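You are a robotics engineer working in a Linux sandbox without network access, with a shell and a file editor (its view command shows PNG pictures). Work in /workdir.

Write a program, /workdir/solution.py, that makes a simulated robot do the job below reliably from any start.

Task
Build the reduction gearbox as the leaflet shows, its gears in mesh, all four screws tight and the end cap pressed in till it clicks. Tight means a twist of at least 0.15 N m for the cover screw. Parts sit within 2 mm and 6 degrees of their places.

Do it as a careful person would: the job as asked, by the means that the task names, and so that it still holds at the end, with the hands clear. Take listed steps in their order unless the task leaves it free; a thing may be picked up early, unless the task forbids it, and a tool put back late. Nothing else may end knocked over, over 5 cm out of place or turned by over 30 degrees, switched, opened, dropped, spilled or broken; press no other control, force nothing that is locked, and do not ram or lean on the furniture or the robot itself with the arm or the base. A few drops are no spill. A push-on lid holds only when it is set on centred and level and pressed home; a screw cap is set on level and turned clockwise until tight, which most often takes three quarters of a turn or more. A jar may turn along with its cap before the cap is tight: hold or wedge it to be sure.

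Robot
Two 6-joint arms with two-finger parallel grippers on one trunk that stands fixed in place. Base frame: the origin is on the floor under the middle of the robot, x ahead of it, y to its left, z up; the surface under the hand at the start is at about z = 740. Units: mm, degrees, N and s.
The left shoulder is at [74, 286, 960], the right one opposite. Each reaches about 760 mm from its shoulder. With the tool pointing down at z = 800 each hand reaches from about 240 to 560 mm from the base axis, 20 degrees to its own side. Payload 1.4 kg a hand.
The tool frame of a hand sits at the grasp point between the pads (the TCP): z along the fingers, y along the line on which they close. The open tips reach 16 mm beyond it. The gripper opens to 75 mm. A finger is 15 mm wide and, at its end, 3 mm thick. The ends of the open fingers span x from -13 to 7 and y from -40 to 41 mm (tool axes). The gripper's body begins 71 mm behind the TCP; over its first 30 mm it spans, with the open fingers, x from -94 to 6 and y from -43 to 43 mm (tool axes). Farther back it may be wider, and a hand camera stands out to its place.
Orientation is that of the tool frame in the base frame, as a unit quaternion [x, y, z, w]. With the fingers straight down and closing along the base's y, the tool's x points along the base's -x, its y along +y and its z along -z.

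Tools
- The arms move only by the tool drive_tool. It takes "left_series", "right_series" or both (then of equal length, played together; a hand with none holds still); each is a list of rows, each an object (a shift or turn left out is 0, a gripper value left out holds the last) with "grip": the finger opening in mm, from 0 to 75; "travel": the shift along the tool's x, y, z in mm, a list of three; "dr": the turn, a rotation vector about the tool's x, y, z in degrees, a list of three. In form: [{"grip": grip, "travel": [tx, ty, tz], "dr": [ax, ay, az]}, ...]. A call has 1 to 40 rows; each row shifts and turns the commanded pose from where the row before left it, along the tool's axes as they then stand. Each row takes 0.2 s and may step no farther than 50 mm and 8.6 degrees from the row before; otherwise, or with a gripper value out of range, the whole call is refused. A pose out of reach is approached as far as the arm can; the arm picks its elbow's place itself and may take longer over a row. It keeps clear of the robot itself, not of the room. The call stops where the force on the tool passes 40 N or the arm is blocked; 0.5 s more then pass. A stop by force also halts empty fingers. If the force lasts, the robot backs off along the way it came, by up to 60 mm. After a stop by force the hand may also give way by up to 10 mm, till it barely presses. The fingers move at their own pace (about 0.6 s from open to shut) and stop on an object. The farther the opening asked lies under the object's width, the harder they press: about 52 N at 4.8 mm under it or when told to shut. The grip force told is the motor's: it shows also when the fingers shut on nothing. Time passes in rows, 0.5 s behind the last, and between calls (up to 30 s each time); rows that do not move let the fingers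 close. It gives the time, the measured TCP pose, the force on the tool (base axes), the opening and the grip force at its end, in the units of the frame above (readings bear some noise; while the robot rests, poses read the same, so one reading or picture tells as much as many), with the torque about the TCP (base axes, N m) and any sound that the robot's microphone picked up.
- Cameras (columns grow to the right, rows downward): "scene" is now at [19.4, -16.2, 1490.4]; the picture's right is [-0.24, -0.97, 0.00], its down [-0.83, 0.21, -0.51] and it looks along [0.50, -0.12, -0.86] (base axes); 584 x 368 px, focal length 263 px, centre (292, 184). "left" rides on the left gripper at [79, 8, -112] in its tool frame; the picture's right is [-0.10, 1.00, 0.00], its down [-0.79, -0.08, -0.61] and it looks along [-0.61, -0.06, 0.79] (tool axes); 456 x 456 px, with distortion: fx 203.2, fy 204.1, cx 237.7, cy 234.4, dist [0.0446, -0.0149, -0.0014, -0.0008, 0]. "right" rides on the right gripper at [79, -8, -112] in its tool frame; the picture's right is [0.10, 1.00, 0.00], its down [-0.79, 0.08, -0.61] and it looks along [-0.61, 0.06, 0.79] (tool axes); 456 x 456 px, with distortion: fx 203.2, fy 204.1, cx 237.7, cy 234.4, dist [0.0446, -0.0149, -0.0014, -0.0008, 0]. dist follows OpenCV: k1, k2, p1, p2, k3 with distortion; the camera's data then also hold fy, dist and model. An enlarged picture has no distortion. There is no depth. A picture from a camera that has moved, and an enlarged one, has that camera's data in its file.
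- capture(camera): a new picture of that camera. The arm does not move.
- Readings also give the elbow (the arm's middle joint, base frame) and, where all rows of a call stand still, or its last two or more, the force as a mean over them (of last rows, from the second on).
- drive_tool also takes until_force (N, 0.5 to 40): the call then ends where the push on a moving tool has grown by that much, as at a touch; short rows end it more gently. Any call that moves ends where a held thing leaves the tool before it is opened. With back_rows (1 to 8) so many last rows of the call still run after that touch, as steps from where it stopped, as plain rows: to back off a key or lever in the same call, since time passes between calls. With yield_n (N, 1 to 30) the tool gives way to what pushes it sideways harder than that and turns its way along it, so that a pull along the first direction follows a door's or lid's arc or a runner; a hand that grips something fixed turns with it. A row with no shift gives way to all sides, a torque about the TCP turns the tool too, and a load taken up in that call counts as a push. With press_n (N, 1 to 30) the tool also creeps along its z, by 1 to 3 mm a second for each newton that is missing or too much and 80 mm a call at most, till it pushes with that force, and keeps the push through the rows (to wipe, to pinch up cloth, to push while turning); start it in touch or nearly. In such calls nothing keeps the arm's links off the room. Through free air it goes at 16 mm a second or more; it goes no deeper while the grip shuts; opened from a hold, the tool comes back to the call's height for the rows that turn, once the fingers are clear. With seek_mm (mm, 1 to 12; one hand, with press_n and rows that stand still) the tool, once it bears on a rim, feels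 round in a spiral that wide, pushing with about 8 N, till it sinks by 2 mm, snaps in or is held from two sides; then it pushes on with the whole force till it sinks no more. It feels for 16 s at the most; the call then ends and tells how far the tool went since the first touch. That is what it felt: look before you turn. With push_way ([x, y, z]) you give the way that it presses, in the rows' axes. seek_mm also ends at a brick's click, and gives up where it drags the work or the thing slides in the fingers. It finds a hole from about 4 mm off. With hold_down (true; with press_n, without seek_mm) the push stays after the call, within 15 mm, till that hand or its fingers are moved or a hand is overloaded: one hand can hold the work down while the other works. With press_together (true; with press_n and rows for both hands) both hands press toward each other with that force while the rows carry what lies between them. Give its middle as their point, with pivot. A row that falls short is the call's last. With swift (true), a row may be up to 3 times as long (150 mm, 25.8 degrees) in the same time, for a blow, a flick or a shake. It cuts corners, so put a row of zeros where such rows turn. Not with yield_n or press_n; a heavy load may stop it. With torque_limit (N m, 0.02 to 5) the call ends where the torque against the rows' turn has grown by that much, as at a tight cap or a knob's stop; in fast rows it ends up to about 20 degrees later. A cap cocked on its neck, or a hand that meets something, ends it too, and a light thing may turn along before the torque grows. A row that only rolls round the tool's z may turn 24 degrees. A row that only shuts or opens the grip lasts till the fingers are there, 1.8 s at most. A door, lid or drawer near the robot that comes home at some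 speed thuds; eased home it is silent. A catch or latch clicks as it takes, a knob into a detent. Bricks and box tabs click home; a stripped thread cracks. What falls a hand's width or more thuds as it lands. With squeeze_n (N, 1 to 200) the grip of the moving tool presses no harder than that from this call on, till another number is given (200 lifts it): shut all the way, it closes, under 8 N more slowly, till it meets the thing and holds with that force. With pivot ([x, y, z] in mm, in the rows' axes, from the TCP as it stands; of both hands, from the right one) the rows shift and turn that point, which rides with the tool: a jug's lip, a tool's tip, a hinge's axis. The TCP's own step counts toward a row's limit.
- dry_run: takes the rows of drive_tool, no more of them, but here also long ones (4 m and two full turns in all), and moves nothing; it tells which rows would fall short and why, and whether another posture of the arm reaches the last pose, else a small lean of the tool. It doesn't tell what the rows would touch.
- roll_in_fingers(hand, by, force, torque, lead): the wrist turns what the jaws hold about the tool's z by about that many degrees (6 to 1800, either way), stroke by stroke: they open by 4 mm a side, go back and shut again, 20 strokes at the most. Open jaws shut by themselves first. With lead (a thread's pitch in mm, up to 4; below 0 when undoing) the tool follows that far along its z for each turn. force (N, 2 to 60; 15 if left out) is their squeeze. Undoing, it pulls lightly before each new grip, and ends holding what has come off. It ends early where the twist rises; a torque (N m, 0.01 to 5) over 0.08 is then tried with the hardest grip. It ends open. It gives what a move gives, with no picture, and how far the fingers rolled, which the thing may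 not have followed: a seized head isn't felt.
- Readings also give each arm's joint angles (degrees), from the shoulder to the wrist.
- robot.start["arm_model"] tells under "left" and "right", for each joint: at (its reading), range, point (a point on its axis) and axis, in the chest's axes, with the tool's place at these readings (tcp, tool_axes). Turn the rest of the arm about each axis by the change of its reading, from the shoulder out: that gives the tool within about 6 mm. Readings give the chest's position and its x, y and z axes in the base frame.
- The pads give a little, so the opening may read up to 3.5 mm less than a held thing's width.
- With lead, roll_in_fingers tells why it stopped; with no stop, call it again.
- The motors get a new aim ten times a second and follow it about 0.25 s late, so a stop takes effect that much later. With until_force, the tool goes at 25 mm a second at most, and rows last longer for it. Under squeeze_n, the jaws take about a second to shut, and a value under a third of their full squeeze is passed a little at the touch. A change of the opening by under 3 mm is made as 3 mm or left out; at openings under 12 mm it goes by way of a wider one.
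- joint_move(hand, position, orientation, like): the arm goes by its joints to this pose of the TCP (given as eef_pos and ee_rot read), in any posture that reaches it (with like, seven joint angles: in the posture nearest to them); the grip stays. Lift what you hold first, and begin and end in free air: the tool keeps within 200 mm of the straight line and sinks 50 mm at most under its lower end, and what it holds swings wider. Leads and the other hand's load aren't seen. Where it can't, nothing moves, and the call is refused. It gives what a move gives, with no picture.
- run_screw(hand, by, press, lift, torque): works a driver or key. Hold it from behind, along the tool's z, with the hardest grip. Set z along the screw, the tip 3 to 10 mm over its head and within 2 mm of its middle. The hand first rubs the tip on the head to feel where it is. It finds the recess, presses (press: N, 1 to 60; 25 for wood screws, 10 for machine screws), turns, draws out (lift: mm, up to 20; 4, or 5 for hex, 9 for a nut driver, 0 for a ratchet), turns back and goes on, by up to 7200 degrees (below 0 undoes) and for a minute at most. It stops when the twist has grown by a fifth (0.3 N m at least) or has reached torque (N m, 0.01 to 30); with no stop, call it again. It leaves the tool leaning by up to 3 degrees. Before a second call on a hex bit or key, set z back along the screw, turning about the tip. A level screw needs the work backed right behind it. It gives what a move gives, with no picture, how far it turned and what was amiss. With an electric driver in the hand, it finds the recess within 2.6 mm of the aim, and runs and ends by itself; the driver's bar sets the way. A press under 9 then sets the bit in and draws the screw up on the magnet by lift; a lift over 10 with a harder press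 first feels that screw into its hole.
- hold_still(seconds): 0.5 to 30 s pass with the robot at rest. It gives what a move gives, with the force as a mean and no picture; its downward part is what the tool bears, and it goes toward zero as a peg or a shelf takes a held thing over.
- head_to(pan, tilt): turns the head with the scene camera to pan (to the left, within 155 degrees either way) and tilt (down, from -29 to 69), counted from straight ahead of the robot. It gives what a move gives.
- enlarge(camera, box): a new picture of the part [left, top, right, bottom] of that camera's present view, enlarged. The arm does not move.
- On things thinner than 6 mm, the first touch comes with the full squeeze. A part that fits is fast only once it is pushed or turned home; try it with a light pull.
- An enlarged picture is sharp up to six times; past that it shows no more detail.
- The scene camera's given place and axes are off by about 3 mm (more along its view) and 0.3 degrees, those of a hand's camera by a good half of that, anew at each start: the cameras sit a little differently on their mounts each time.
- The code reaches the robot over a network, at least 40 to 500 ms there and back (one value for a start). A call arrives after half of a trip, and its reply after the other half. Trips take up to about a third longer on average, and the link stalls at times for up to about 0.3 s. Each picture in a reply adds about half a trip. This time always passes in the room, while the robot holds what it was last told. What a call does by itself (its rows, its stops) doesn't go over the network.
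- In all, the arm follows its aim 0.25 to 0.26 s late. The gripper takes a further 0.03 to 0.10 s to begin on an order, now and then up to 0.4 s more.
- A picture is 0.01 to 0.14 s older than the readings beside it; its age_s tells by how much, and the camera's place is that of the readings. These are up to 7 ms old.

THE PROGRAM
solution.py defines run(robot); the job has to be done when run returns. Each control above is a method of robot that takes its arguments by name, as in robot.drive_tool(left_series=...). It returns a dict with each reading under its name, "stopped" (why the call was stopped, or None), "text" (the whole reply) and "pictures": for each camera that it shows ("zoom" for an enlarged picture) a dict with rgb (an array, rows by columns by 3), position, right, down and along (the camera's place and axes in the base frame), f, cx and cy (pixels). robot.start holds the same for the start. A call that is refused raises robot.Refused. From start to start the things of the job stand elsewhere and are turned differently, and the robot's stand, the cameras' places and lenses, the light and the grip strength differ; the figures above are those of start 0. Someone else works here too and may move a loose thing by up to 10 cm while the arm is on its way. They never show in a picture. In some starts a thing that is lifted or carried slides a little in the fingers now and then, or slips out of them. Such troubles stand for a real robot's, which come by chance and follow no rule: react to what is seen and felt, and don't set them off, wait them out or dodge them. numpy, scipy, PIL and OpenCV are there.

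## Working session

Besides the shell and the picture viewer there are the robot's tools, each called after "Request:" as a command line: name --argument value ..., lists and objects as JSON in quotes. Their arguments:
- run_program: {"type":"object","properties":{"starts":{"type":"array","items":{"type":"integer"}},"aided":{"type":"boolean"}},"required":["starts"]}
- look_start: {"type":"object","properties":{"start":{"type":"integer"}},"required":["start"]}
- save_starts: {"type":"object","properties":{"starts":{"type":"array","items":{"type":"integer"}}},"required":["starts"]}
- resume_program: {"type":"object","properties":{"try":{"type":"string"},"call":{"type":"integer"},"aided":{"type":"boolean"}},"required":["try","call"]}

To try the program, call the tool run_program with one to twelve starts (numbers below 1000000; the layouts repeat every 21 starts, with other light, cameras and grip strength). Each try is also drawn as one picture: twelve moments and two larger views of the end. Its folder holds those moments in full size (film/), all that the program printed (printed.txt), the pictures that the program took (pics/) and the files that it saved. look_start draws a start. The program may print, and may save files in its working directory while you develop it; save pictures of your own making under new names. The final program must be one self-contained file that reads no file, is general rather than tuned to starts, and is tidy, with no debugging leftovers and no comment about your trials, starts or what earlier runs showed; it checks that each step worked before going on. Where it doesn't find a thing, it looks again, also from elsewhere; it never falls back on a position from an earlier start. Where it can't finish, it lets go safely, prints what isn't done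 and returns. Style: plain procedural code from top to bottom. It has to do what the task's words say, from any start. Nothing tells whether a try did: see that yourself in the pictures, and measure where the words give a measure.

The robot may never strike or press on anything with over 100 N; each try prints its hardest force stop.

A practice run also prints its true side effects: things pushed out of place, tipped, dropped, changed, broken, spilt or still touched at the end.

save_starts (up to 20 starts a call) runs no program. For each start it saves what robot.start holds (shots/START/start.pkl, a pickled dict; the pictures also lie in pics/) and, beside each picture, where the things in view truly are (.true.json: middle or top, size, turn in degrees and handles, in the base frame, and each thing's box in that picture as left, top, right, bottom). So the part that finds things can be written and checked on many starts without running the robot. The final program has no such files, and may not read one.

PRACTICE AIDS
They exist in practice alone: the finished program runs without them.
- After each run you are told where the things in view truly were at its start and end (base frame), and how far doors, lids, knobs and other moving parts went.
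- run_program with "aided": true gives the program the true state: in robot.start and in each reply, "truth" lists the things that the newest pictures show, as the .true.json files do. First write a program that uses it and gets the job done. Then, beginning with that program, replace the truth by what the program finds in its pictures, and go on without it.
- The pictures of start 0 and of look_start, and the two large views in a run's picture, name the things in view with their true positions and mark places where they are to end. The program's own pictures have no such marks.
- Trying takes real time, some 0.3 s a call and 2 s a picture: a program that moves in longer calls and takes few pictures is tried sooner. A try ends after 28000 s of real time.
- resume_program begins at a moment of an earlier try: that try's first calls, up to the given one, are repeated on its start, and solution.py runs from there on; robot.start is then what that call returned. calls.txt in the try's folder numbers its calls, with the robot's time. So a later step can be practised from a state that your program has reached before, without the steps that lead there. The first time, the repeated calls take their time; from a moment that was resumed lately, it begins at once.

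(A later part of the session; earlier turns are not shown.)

```bash
cd /workdir; grep -v "look gearbox" runs/015_start35/log.txt | cut -c1-150
```

```text
[30 75s] PLAN bearing left 0.35 tilt 20 [485.94  28.72 740.  ]
[33 91s]  look bearing q 0.70 [ 1.12  0.91 -1.14 -0.06  0.14  0.  ]
[35 93s]  look bearing q 0.89 [-1.46  1.15  1.82 -0.2  -0.08  0.  ]
[37 95s]  look bearing q 0.88 [-0.09 -0.34  0.9  -0.02  0.11 -0.  ]
[40 99s] picked True 26.4 [-0.07 -0.36 -0.61  0.14  0.08  0.11]
[42 102s]  look bearing q 0.92 [-0.19 -0.22 -0.93  0.14 -0.25  0.  ]
[42 102s] in hand True 26.4
[44 102s]   miss [ 0.17 -0.12 -5.75] [-0.32 -0.05 -0.06]
[46 105s]   miss [-0.27  0.47 -1.42] [-0.17  0.13 -0.11]
[47 105s]   miss [ -0.1    0.28 -46.4 ] [-0.15  0.12 -0.09]
[49 109s]   miss [-0.    0.18  0.44] [-0.06  0.29  0.06]
[50 111s] down at [375.  103.1 770.7] F [-1.5, 1.5, 1.8] mean [-1.5, 0.61, 1.94] T [0.09, -0.01, 0.0] open 26.4 50.1
[50 111s] part at [ 1.08 -0.18  9.55] lean 0.2
[54 114s]  look bearing q 0.82 [-0.34 -0.02 -0.07 -0.07  1.2   0.  ]
[54 114s] RESULT bearing [-0.1   0.33  6.53] lean 1.2 want [-0.   0.   6.6]
[54 114s] PLAN bearing left 0.50 tilt 10 [482.97  80.17 740.  ]
[56 120s]  look bearing q 0.76 [ 1.87  0.14 -0.72 -0.15  0.01 -0.  ]
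[58 122s]  look bearing q 0.80 [-0.54  1.24 -1.34 -0.01 -0.11 -0.  ]
[60 125s] picked True 26.5 [0.06 0.34 0.14 0.19 0.02 0.04]
[62 128s]  look bearing q 0.99 [-1.13  1.05  2.36  0.    0.06 -0.  ]
[62 128s] in hand True 26.5
[64 128s]   miss [ 0.9  -2.33 -7.81] [-0.54 -0.17  0.02]
[66 131s]   miss [-1.43 -0.06 -1.61] [ 0.24  0.36 -0.06]
[67 131s]   miss [ -1.43  -0.32 -46.53] [ 0.23  0.33 -0.06]
[69 134s]   miss [-0.53 -0.11  0.79] [ 0.11 -0.13 -0.1 ]
[70 137s] down at [375.  146.2 768.9] F [0.2, 0.1, 12.4] mean [-0.86, 0.02, 12.07] T [0.1, -0.13, -0.02] open 26.5 50.0
[70 137s] part at [45.19 -0.18 12.15] lean 0.4
[74 140s]  look bearing q 0.99 [-0.72  0.38  0.98  0.08  0.1   0.  ]
[74 140s] RESULT bearing [45.78  0.24  7.58] lean 0.1 want [45.   0.   6.6]
[74 140s] PLAN bearing left 0.63 tilt 20 [544.31 155.36 740.  ]
[76 146s]  look bearing q 0.70 [ 1.34  1.93 -2.39  0.14  0.02  0.  ]
[78 148s]  look bearing q 0.81 [-1.86  0.97  1.96  0.22 -0.05  0.  ]
[80 151s] picked True 26.7 [ 0.61  0.55  0.79  0.16 -0.1  -0.21]
[82 154s]  look bearing q 0.94 [ 0.29  0.54  0.66 -0.    0.15 -0.  ]
[82 154s] in hand True 26.7
[84 154s]   miss [ 0.5   0.44 -6.47] [-0.76  0.03  0.07]
[86 157s]   miss [-0.39 -1.21  0.11] [ 0.11  0.01 -0.02]
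[87 157s]   miss [ -0.4   -1.46 -44.81] [ 0.09  0.05 -0.03]
[89 161s]   miss [-1.46 -0.51 -0.6 ] [ 0.19  0.07 -0.01]
[91 163s]   miss [ 0.33 -0.36  0.5 ] [ 0.16 -0.01  0.08]
[92 166s] down at [376.   57.9 770.3] F [-0.9, 1.7, 8.6] mean [-2.2, 2.15, 9.16] T [0.08, 0.05, 0.01] open 26.7 50.1
[92 166s] part at [-44.27   0.95  12.29] lean 0.6
[96 169s]  look bearing q 0.96 [-0.59  0.2   0.33  0.07  0.16  0.  ]
[96 169s] RESULT bearing [-44.53   0.41   6.93] lean 0.2 want [-45.    0.    6.6]
[96 169s] saved bearings
[96 169s] PLAN output left 0.00 tilt 0 [415.18 502.09 740.2 ]
[98 175s]  look output q 0.88 [-2.56  3.75 -0.53  0.57  0.56 -0.  ]
[100 177s]  look output q 0.83 [-0.14 -0.24 -0.54  0.11  0.08  0.  ]
[102 181s] picked True 10.9 [-0.35  0.22 -1.34 -0.06 -0.18  0.02]
[104 184s]  look output q 0.84 [ 0.21  0.08  0.71 -0.08 -0.21 -0.  ]
[104 184s] in hand True 10.9
[106 184s]   miss [-3.04  2.23 -4.21] [ 0.06  0.48 -0.57]
[108 188s]   miss [-0.04  0.34 -1.09] [-0.11 -0.01 -0.18]
[109 188s]   miss [ -0.45   0.23 -40.17] [-0.15 -0.07 -0.18]
[111 192s]   miss [-0.73  0.65 -1.59] [-0.16  0.56  0.17]
[113 194s]   miss [-0.44  0.65  0.5 ] [-0.04  0.01  0.23]
[115 196s]   miss [-0.2  -0.09  0.53] [ 0.24 -0.12  0.28]
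[115 196s] saved over_output
[116 199s] down at [375.9 148.2 818.7] F [-0.1, 0.0, 0.5] mean [0.11, -0.33, 1.32] T [-0.03, -0.07, 0.0] open 10.9 50.9
[116 199s] part at [44.33  0.51  6.04] lean 0.9
[120 203s]  look output q 0.86 [ 0.06  0.56 -0.3   0.48  0.06  0.  ]
[120 203s] RESULT output [45.22 -0.52  6.3 ] lean 0.5 want [45.  -0.   6.6]
[120 203s] PLAN cluster left 1.74 tilt 42 [684.58 434.84 740.33]
[122 209s]  look cluster q 0.90 [-0.02  4.2   1.19  0.26  0.08 -0.  ]
[124 210s]  look cluster q 0.75 [-0.76  0.56 -0.31 -0.04 -0.1   0.  ]
[126 212s]  look cluster q 0.77 [-0.2   1.27 -0.29  0.03  0.02 -0.  ]
[129 217s] picked True 16.2 [-3.64  0.01 -2.28  0.11 -0.65  0.01]
[131 222s]  look cluster q 0.75 [ 0.15 -0.85 -0.17 -0.99 -0.34 -0.  ]
[131 222s] in hand True 16.2
[133 222s]   miss [12.03 -4.03 -1.14] [-0.12 -2.53  1.05]
[135 225s]   miss [-0.16 -1.88  0.44] [ 0.18 -0.23 -0.23]
[136 225s]   miss [ -0.25  -2.03 -38.58] [ 0.2  -0.21 -0.22]
[138 229s]   miss [-2.57 -0.32  1.09] [-0.06 -0.1   0.1 ]
[140 231s]   miss [-0.21  0.4   0.59] [-0.12 -0.1   0.34]
[140 231s] saved over_cluster
[141 234s] down at [373.1 102.  806.9] F [-2.9, 1.4, 0.7] mean [-2.36, 1.74, 1.33] T [0.08, 0.11, -0.05] open 16.2 50.2
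[141 234s] part at [-0.4  -0.91  8.19] lean 0.6
[142 236s] turn at [374.4 100.6 807. ] F [-1.8, 3.2, -0.3] mean [-2.36, 1.74, 1.33] T [-0.01, 0.02, -0.05] open 16.2 50.1
[142 236s] part at [-0.03 -2.91  8.44] lean 1.1
[143 237s] turn at [377.8 101.4 807.3] F [-0.1, -0.6, -1.9] mean [-2.36, 1.74, 1.33] T [0.01, -0.05, 0.03] open 16.2 49.3
[143 237s] part at [-3.13 -6.26  8.75] lean 2.0
[144 239s] turn at [375.6 100.1 806.8] F [1.4, 1.5, -0.7] mean [-2.36, 1.74, 1.33] T [-0.01, -0.07, -0.06] open 16.2 49.8
[144 239s] part at [-2.65 -4.23  8.25] lean 1.5
[148 242s]  look cluster q 0.90 [ 1.98  0.23 -0.36  0.16  0.04  0.  ]
[148 242s] RESULT cluster [-0.79 -1.83  6.24] lean 0.2 want [0.  0.  6.6]
[148 242s] PLAN pinion left 1.31 tilt 35 [651.5  208.25 740.  ]
[150 247s]  look pinion q 0.85 [ 2.1   0.78 -1.4   0.36 -0.33 -0.  ]
[152 249s]  look pinion q 0.79 [ 0.3   0.99  0.17 -0.07 -0.28 -0.  ]
[154 253s] picked True 10.7 [ 0.17 -0.86  1.01  0.12  0.06  0.01]
[156 257s]  look pinion q 0.74 [-0.46 -0.17  0.41  0.57 -0.09  0.  ]
[156 257s] in hand True 10.7
[158 257s]   miss [ 6.16 -4.68 -1.81] [-1.03 -0.74  0.5 ]
[160 260s]   miss [-0.09  0.65 -1.43] [-0.04  0.27  0.36]
[161 260s]   miss [ -0.1    0.77 -40.45] [-0.05  0.26  0.36]
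[163 264s]   miss [0.12 0.09 0.16] [-0.45  0.09  0.04]
[163 264s] saved over_pinion
[164 267s] down at [387.7  49.1 824.6] F [-1.4, 0.3, 7.2] mean [-1.55, 1.02, 8.45] T [0.07, 0.13, 0.02] open 10.7 49.9
[164 267s] part at [-56.31  -8.38  13.47] lean 2.8
[165 269s] turn at [390.   50.1 823.9] F [-2.4, 0.4, 11.0] mean [-1.55, 1.02, 8.45] T [0.08, 0.18, -0.07] open 10.7 49.4
[165 269s] part at [-55.55 -11.95  12.89] lean 3.5
[166 271s] turn at [388.2  50.2 822.5] F [-1.5, -0.4, 13.5] mean [-1.55, 1.02, 8.45] T [0.04, 0.07, 0.1] open 10.7 49.9
[166 271s] part at [-55.58  -9.32  11.47] lean 3.2
[167 272s] turn at [388.   51.6 822. ] F [-2.1, -0.9, 14.2] mean [-1.55, 1.02, 8.45] T [-0.08, 0.0, -0.06] open 10.7 50.1
[167 272s] part at [-52.64  -8.67  10.83] lean 2.0
[171 276s]  look pinion q 0.34 None
[171 276s] saved shafts
```

```bash
cd /workdir; ls; ls src tests runs | head -80; wc -l src/*.py tests/*.py; cat build.py
```

```text
arm0.py
build.py
dev.py
fits23.pkl
fits24.pkl
fits44.pkl
head.py
kin.py
kin0.py
mont.py
pics
runs
shape.py
shots
show.py
solution.py
src
start0
t1.py
t10.py
t11.py
t12.py
t13.py
t14.py
t15.py
t16.py
t17.py
t18.py
t2.py
t3.py
t3b.py
t4.py
t5.py
t6.py
t7.py
t8.py
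t9.py
tests
v
vis0.py
runs:
002_start1
003_start1
004_start1
005_start1
006_start21
006_start22
006_start23
006_start24
006_start25
006_start26
006_start27
006_start28
006_start29
006_start30
007_start31
007_start32
007_start33
007_start34
007_start35
007_start36
007_start37
007_start38
007_start39
007_start40
008_start23
008_start24
008_start44
009_start23
009_start44
010_start21
010_start23
010_start26
010_start37
011_start23
011_start26
012_start23
013_start23
014_start35
014_start39
015_start35

src:
1_base.py
2_shapes.py
3_vision.py
4_survey.py
5_motion.py
6_grasps.py

tests:
a.py
log.py
  160 src/1_base.py
  140 src/2_shapes.py
  185 src/3_vision.py
  210 src/4_survey.py
  205 src/5_motion.py
  142 src/6_grasps.py
   45 tests/a.py
   55 tests/log.py
 1142 total
"python build.py [extra files]: joins src/*.py (and practice-only files) into solution.py"
import glob,sys
parts=sorted(glob.glob('/workdir/src/[0-9]*.py'))+sys.argv[1:]
open('/workdir/solution.py','w').write(''.join(open(f).read() for f in parts))
```

```bash
cd /workdir; cat src/1_base.py src/2_shapes.py
```

```text
"""Builds the reduction gearbox of the leaflet.

The head camera maps the bench. The hand cameras fit outline models of the parts, first to
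calibrate the arms and then to guide every grasp and every insertion. Lengths are in mm, angles
in degrees, and a pose is a 4 x 4 matrix in the base frame.
"""
import cv2
import numpy as np
from numpy.linalg import inv, norm
from scipy.optimize import least_squares
from scipy.spatial.transform import Rotation

X, Y, Z = np.eye(3)
BENCH = 740.0
SIDE = {"left": 1, "right": -1}
LIMITS = np.array([[-148, 173], [-88, 118], [2, 175], [-88, 88], [2, 178], [-118, 118]], float)

state = {}   # the robot, its last readings and all that has been measured in this run


# ---------------------------------------------------------------- poses

def frame(place=(0, 0, 0), axes=np.eye(3)):
    place, axes = np.asarray(place, float), np.asarray(axes, float)
    pose = np.zeros(np.broadcast_shapes(place.shape[:-1], axes.shape[:-2]) + (4, 4))
    pose[..., :3, :3], pose[..., :3, 3], pose[..., 3, 3] = axes, place, 1
    return pose


def turn(axis, degrees):
    """The pose (or poses) that turns about a unit axis."""
    vectors = np.radians(degrees)[..., None] * axis
    axes = Rotation.from_rotvec(vectors.reshape(-1, 3)).as_matrix()
    return frame(axes=axes.reshape(vectors.shape[:-1] + (3, 3)))


def twist(six):
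    return frame(six[:3], Rotation.from_rotvec(six[3:], degrees=True).as_matrix())


def untwist(pose):
    return np.r_[pose[:3, 3], Rotation.from_matrix(pose[:3, :3]).as_rotvec(degrees=True)]


def apply(pose, points):
    return np.asarray(points, float) @ pose[:3, :3].T + pose[:3, 3]


def raised(pose, height):
    return frame(np.asarray(height, float)[..., None] * Z) @ pose


def heading(vector):
    return np.degrees(np.arctan2(vector[..., 1], vector[..., 0]))


def lean(pose):
    return np.degrees(np.arccos(np.clip(pose[..., 2, 2], -1, 1)))


def standing(x, y, yaw=0.0):
    return frame([x, y, BENCH]) @ turn(Z, yaw)


def pointing(azimuth, tilt):
    """Tool axes with a level closing line; the fingers lean from straight down toward the azimuth."""
    return turn(Z, azimuth) @ turn(Y, 180 - np.asarray(tilt, float))


# ---------------------------------------------------------------- kinematics

def arm_base(hand):
    return np.array([60, 300 * SIDE[hand], 960.0])


def forward(hand, joints):
    s, q = SIDE[hand], np.moveaxis(np.asarray(joints, float), -1, 0)
    return (frame(arm_base(hand)) @ turn(Z, -s * q[0]) @ frame([20, 0, 0]) @ turn(Y, q[1])
            @ frame([0, 0, 264]) @ turn(Y, q[2]) @ frame([-60, 0, 245]) @ turn(Y, q[3])
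            @ frame([0, 0, 73.9]) @ turn(X, s * (90 - q[4])) @ turn(Z, -s * q[5]) @ frame([44.2, 0, 166.3]))


def inverse(hand, pose):
    """Joint angles for tool poses, and the room left to the nearest limit of reach or angle."""
    s, axes = SIDE[hand], pose[..., :3, :3]
    wrist = pose[..., :3, 3] - axes @ [44.2, 0, 166.3] - arm_base(hand)
    swing = heading(wrist)
    local = turn(Z, -swing)[..., :3, :3] @ axes
    side = np.arcsin(np.clip(-local[..., 1, 2], -1, 1))
    pitch = np.arctan2(local[..., 0, 2], local[..., 2, 2]) % (2 * np.pi)
    roll = np.arctan2(local[..., 1, 0], local[..., 1, 1])
    out = np.hypot(wrist[..., 0], wrist[..., 1]) - 20 - 73.9 * np.sin(pitch)
    up = wrist[..., 2] - 73.9 * np.cos(pitch)
    span, forearm = np.hypot(out, up), np.hypot(60, 245)
    bend = np.arccos(np.clip((span ** 2 - 264 ** 2 - forearm ** 2) / (2 * 264 * forearm), -1, 1))
    shoulder = np.arctan2(out, up) - np.arctan2(forearm * np.sin(bend), 264 + forearm * np.cos(bend))
    elbow = bend + np.arctan2(60, 245)
    joints = np.degrees(np.stack([-s * np.radians(swing), shoulder, elbow, pitch - shoulder - elbow,
                                  np.pi / 2 - s * side, -s * roll], -1))
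    angle_room = np.minimum(joints - LIMITS[:, 0], LIMITS[:, 1] - joints).min(-1)
    return joints, np.minimum(2 * angle_room, 264 + forearm - span)


def room(hand, pose):
    """How far tool poses are from the arm's limits, given the offsets of its joint readings."""
    joints, left = inverse(hand, pose)
    joints = joints - state["offsets"][hand]
    return np.minimum(left, 2 * np.minimum(joints - LIMITS[:, 0], LIMITS[:, 1] - joints).min(-1))


# ---------------------------------------------------------------- readings and plain moves

def call(control, **arguments):
    reply = getattr(state["robot"], control)(**arguments)
    state["read"].update(reply)
    return reply


def read_pose(hand):
    read = state["read"]
    return frame(read[hand + "_eef_pos"], Rotation.from_quat(read[hand + "_ee_rot"]).as_matrix())


def opening(hand):
    return state["read"][hand + "_opening"]


def shifted_joints(hand, pose, offsets):
    joints = inverse(hand, pose)[0]
    return forward(hand, joints + offsets) @ inv(forward(hand, joints)) @ pose


def tool(hand):
    """Where the tool truly is."""
    return shifted_joints(hand, read_pose(hand), state["offsets"][hand])


def drive(hand, poses, grip=None, step=40.0, rest=0, **options):
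    """Takes the tool through the poses on straight lines, and then rests for some rows."""
    rows, here = [], read_pose(hand)
    for pose in poses:
        goal = shifted_joints(hand, pose, -state["offsets"][hand])
        shift, spin = goal[:3, 3] - here[:3, 3], untwist(inv(here) @ goal)[3:]
        count = int(max(norm(shift) / step, norm(spin) / 8)) + 1
        for _ in range(count):
            row = np.r_[shift @ here[:3, :3], spin] / count
            rows.append({"travel": row[:3].tolist(), "dr": row[3:].tolist()})
            here = here @ twist(row)
    rows += [{} for _ in range(rest)]
    if grip is not None:
        rows[0]["grip"] = float(np.clip(grip, 0, 75))
    for first in range(0, len(rows), 40):
        reply = call("drive_tool", **{hand + "_series": rows[first:first + 40]}, **options)
        if reply["stopped"]:
            break
    return reply


def set_grip(hand, width, **options):
    return drive(hand, [], grip=width, rest=1, **options)


# ---------------------------------------------------------------- shapes of the parts
# A block is (x, y, half length, half width, corner radius, bottom, top). A rim is the outline of a
# block at one height, with +1 where its inside is the brighter side, -1 the darker, 0 either.

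COUNTS = {"bearing": 6, "output": 1, "cluster": 1, "pinion": 1, "cover": 1, "screw": 4, "cap": 1}
FLANGE, POCKET_FLOOR = 49.0, 6.6
POCKETS = (-45, 0, 45)
SCREW_HOLES = [(x, y) for x in (-80, 80) for y in (-35, 35)]
DOWELS = [(30, 42.5), (-30, -42.5)]


def disc(radius, bottom, top, x=0, y=0):
    return x, y, radius, radius, radius, bottom, top


def ring(radius, height, polarity=0, x=0, y=0):
    return x, y, radius, radius, radius, height, polarity


def outline(x, y, half_x, half_y, radius, height, step):
    """Points and counter-clockwise tangents round a rectangle with round corners."""
    points, normals = [], []
    for k, signs in enumerate(((1, 1), (-1, 1), (-1, -1), (1, -1))):
        corner = np.multiply(signs, [half_x - radius, half_y - radius])
        count = max(4, int(1.57 * radius / step))
        angles = (k + (np.arange(count) + 0.5) / count) * np.pi / 2
        normals.append(np.c_[np.cos(angles), np.sin(angles)])
        points.append(corner + radius * normals[-1])
        out = np.array([np.cos((k + 1) * np.pi / 2), np.sin((k + 1) * np.pi / 2)])
        along = np.arange(step / 2, 2 * abs(corner[k % 2]), step)
        normals.append(np.tile(out, (len(along), 1)))
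        points.append(corner + radius * out + np.outer(along, [-out[1], out[0]]))
    points, normals = np.vstack(points) + [x, y], np.vstack(normals)
    level = np.zeros(len(points))
    return np.c_[points, level + height], np.c_[-normals[:, 1], normals[:, 0], level]


def shape(blocks, rims, rods=(), hollows=(), step=1.0, dark=False):
    """An outline model. Rods show their two sides; of a dark thing only the silhouette counts."""
    lines = [outline(*rim[:6], step) for rim in rims]
    return {"blocks": blocks, "hollows": hollows, "rods": rods, "dark": dark,
            "points": np.vstack([points for points, _ in lines]),
            "tangents": np.vstack([tangents for _, tangents in lines]),
            "polarity": np.concatenate([[rim[6]] * len(line[0]) for rim, line in zip(rims, lines)])}


def shaft_shape(length, gears):
    """A shaft with gears, each given as (root radius, bottom, top) from the lowest up."""
    root, _, top = gears[-1]
    blocks = [disc(4.5, 0, length), disc(5.82, 1.4, length - 1.4), disc(8.55, 8, 45.5)]
    blocks += [disc(*gear) for gear in gears] + [disc(r + 4.4, low + 1.5, high - 2) for r, low, high in gears]
    rims = [ring(4.5, length), ring(5.82, length - 1.4), ring(8.55, 45.5), ring(root, top)]
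    return shape(blocks, rims, [(5.82, 48.5, length - 2), (8.55, top + 1, 45), (8.55, 8.5, gears[0][1])])


SHAPES = {
    "housing": shape(
        [(0, 0, 94, 48, 13, 0, FLANGE)] + [disc(2.95, 0, 56.7, *at) for at in DOWELS],
        [(0, 0, 94, 48, 13.2, FLANGE, 1), (0, 0, 82, 37, 34.4, FLANGE, -1)]
        + [ring(3.3, FLANGE, -1, *at) for at in SCREW_HOLES]
        + [ring(*size, x) for x in POCKETS for size in ((15.2, 13.5, -1), (14.1, POCKET_FLOOR, 1))],
        hollows=[(0, 0, 82, 37, 34.4, 13.5, 60)] + [disc(14.12, POCKET_FLOOR, 20, x) for x in POCKETS], step=2.0),
    "cover": shape(
        [(0, 0, 93.7, 47.8, 12.7, 0, 6.75), (0, 0, 92.7, 46.8, 12, 0, 7.9), (0, 0, 66, 21, 21, 0, 16.4),
         (0, 0, 64.6, 19.6, 19.6, 0, 18)],
        [(0, 0, 93.75, 47.8, 12.7, 6.75, 0), (0, 0, 66, 21, 21, 16.4, 0)]
        + [ring(4.11, 7.9, -1, *at) for at in SCREW_HOLES] + [ring(2.97, 7.9, -1, *at) for at in DOWELS]
        + [ring(14.12, 16.8, -1, x) for x in POCKETS],
        hollows=[disc(14.12, 6, 30, x) for x in POCKETS] + [disc(15.2, 16.8, 30, x) for x in POCKETS]
        + [disc(9.2, -5, 30, x) for x in POCKETS] + [disc(4.1, -5, 30, *at) for at in SCREW_HOLES], step=1.5),
    "bearing": shape([disc(14, 1, 6.9), disc(13, 0, 8)], [ring(8.2, 8), ring(11.88, 8)], step=0.7),
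    "cap": shape([disc(14, 0, 4), disc(17, 3.9, 10.8), disc(15.8, 4, 12)],
                 [ring(17, 10.8), ring(17, 3.9), ring(15.8, 12)], [(17, 4, 10.8)], dark=True),
    "screw": shape([disc(3.0, 0, 16), disc(3.8, 0.9, 16), disc(6.5, 16, 23.5), disc(6.0, 16, 24)],
                   [ring(3.0, 0), ring(3.8, 0.9), ring(6.5, 16), ring(6.5, 23.5), ring(6.0, 24)],
                   [(3.8, 1, 16), (6.5, 16, 23.5)], step=0.7, dark=True),
    "output": shaft_shape(80, [(26.5, 8.5, 21.1)]),
    "cluster": shaft_shape(55.5, [(13.05, 8.5, 21.1), (26.5, 24, 36.7)]),
    "pinion": shaft_shape(80, [(13.05, 24, 37)]),
}

# One finger's outline as the hand camera sees it, with y counted from the finger's inner face.
FINGER_EDGE = np.array([[6.28, 14.79, -30.04], [5.89, 7.59, -12.08], [5.66, 2.7, 16.15],
                        [4.99, 0.1, 15.39], [-6.12, -0.11, 14.41], [-28.46, 0.47, -11.46]])
# Its cross sections: z, x of the back, x of the front, thickness.
FINGER_CUTS = np.array([[-58, -94, 7, 25], [-43, -70, 7, 20], [-30, -49, 7, 15], [-12, -30, 6.5, 7.6],
                        [1, -19, 6.5, 5.4], [16, -6, 6, 2.7]])


def block_distance(points, block):
    x, y, half_x, half_y, radius, bottom, top = block
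    u, v = abs(points[..., 0] - x) - half_x + radius, abs(points[..., 1] - y) - half_y + radius
    flat = np.hypot(np.maximum(u, 0), np.maximum(v, 0)) + np.minimum(np.maximum(u, v), 0) - radius
    return np.maximum(flat, np.maximum(bottom - points[..., 2], points[..., 2] - top))


def distance(model, points):
    """Signed distance of points, given in the model's own frame, from its body."""
    if "parts" in model:
        return np.min([distance(part, apply(inv(seat), points)) for part, seat in model["parts"]], 0)
    gap = np.min([block_distance(points, block) for block in model["blocks"]], 0)
    for hollow in model["hollows"]:
        gap = np.maximum(gap, -block_distance(points, hollow))
    return gap


def gearbox_shape():
    """The outline model of the gearbox as far as it is built, in the housing's frame."""
    parts = [("housing", np.eye(4))] + state["built"]
    shown = ("cover" if "cover" in dict(parts) else "housing", "bearing")
    edged = [(SHAPES[kind], seat) for kind, seat in parts if kind in shown]
    return {"parts": [(SHAPES[kind], seat) for kind, seat in parts], "dark": False,
            "points": np.vstack([apply(seat, model["points"]) for model, seat in edged]),
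            "tangents": np.vstack([model["tangents"] @ seat[:3, :3].T for model, seat in edged]),
            "polarity": np.concatenate([model["polarity"] for model, _ in edged])}


def block_points(block, step):
    return np.vstack([outline(*block[:5], height, step)[0] for height in block[5:]])


def finger_points(width, side):
    """Points on the two faces of one finger, in the tool frame."""
    z = np.r_[-58:-10:8, -10:15:4, 16]
    back, front, thick = (np.interp(z, FINGER_CUTS[:, 0], FINGER_CUTS[:, k]) for k in (1, 2, 3))
    return np.vstack([np.c_[back + share * (front - back), side * (width / 2 + y), z]
                      for share in np.linspace(0, 1, 7) for y in (0 * z, thick)])


def both_fingers(width):
    return np.vstack([finger_points(width, 1), finger_points(width, -1)])


def body_points(hand):
    """Points on the gripper's body and the hand camera, in the tool frame."""
    blocks = [(-44, 0, 51, 44, 5, -100, -58), (-44, 0, 36, 29, 5, -58, -58), (-44, 0, 21, 14, 5, -58, -58),
              disc(32, -170, -135, -44), (85, 8 * SIDE[hand], 15, 15, 2, -132, -102), (35, 0, 45, 8, 2, -126, -112)]
    return np.vstack([block_points(block, 14) for block in blocks])
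```

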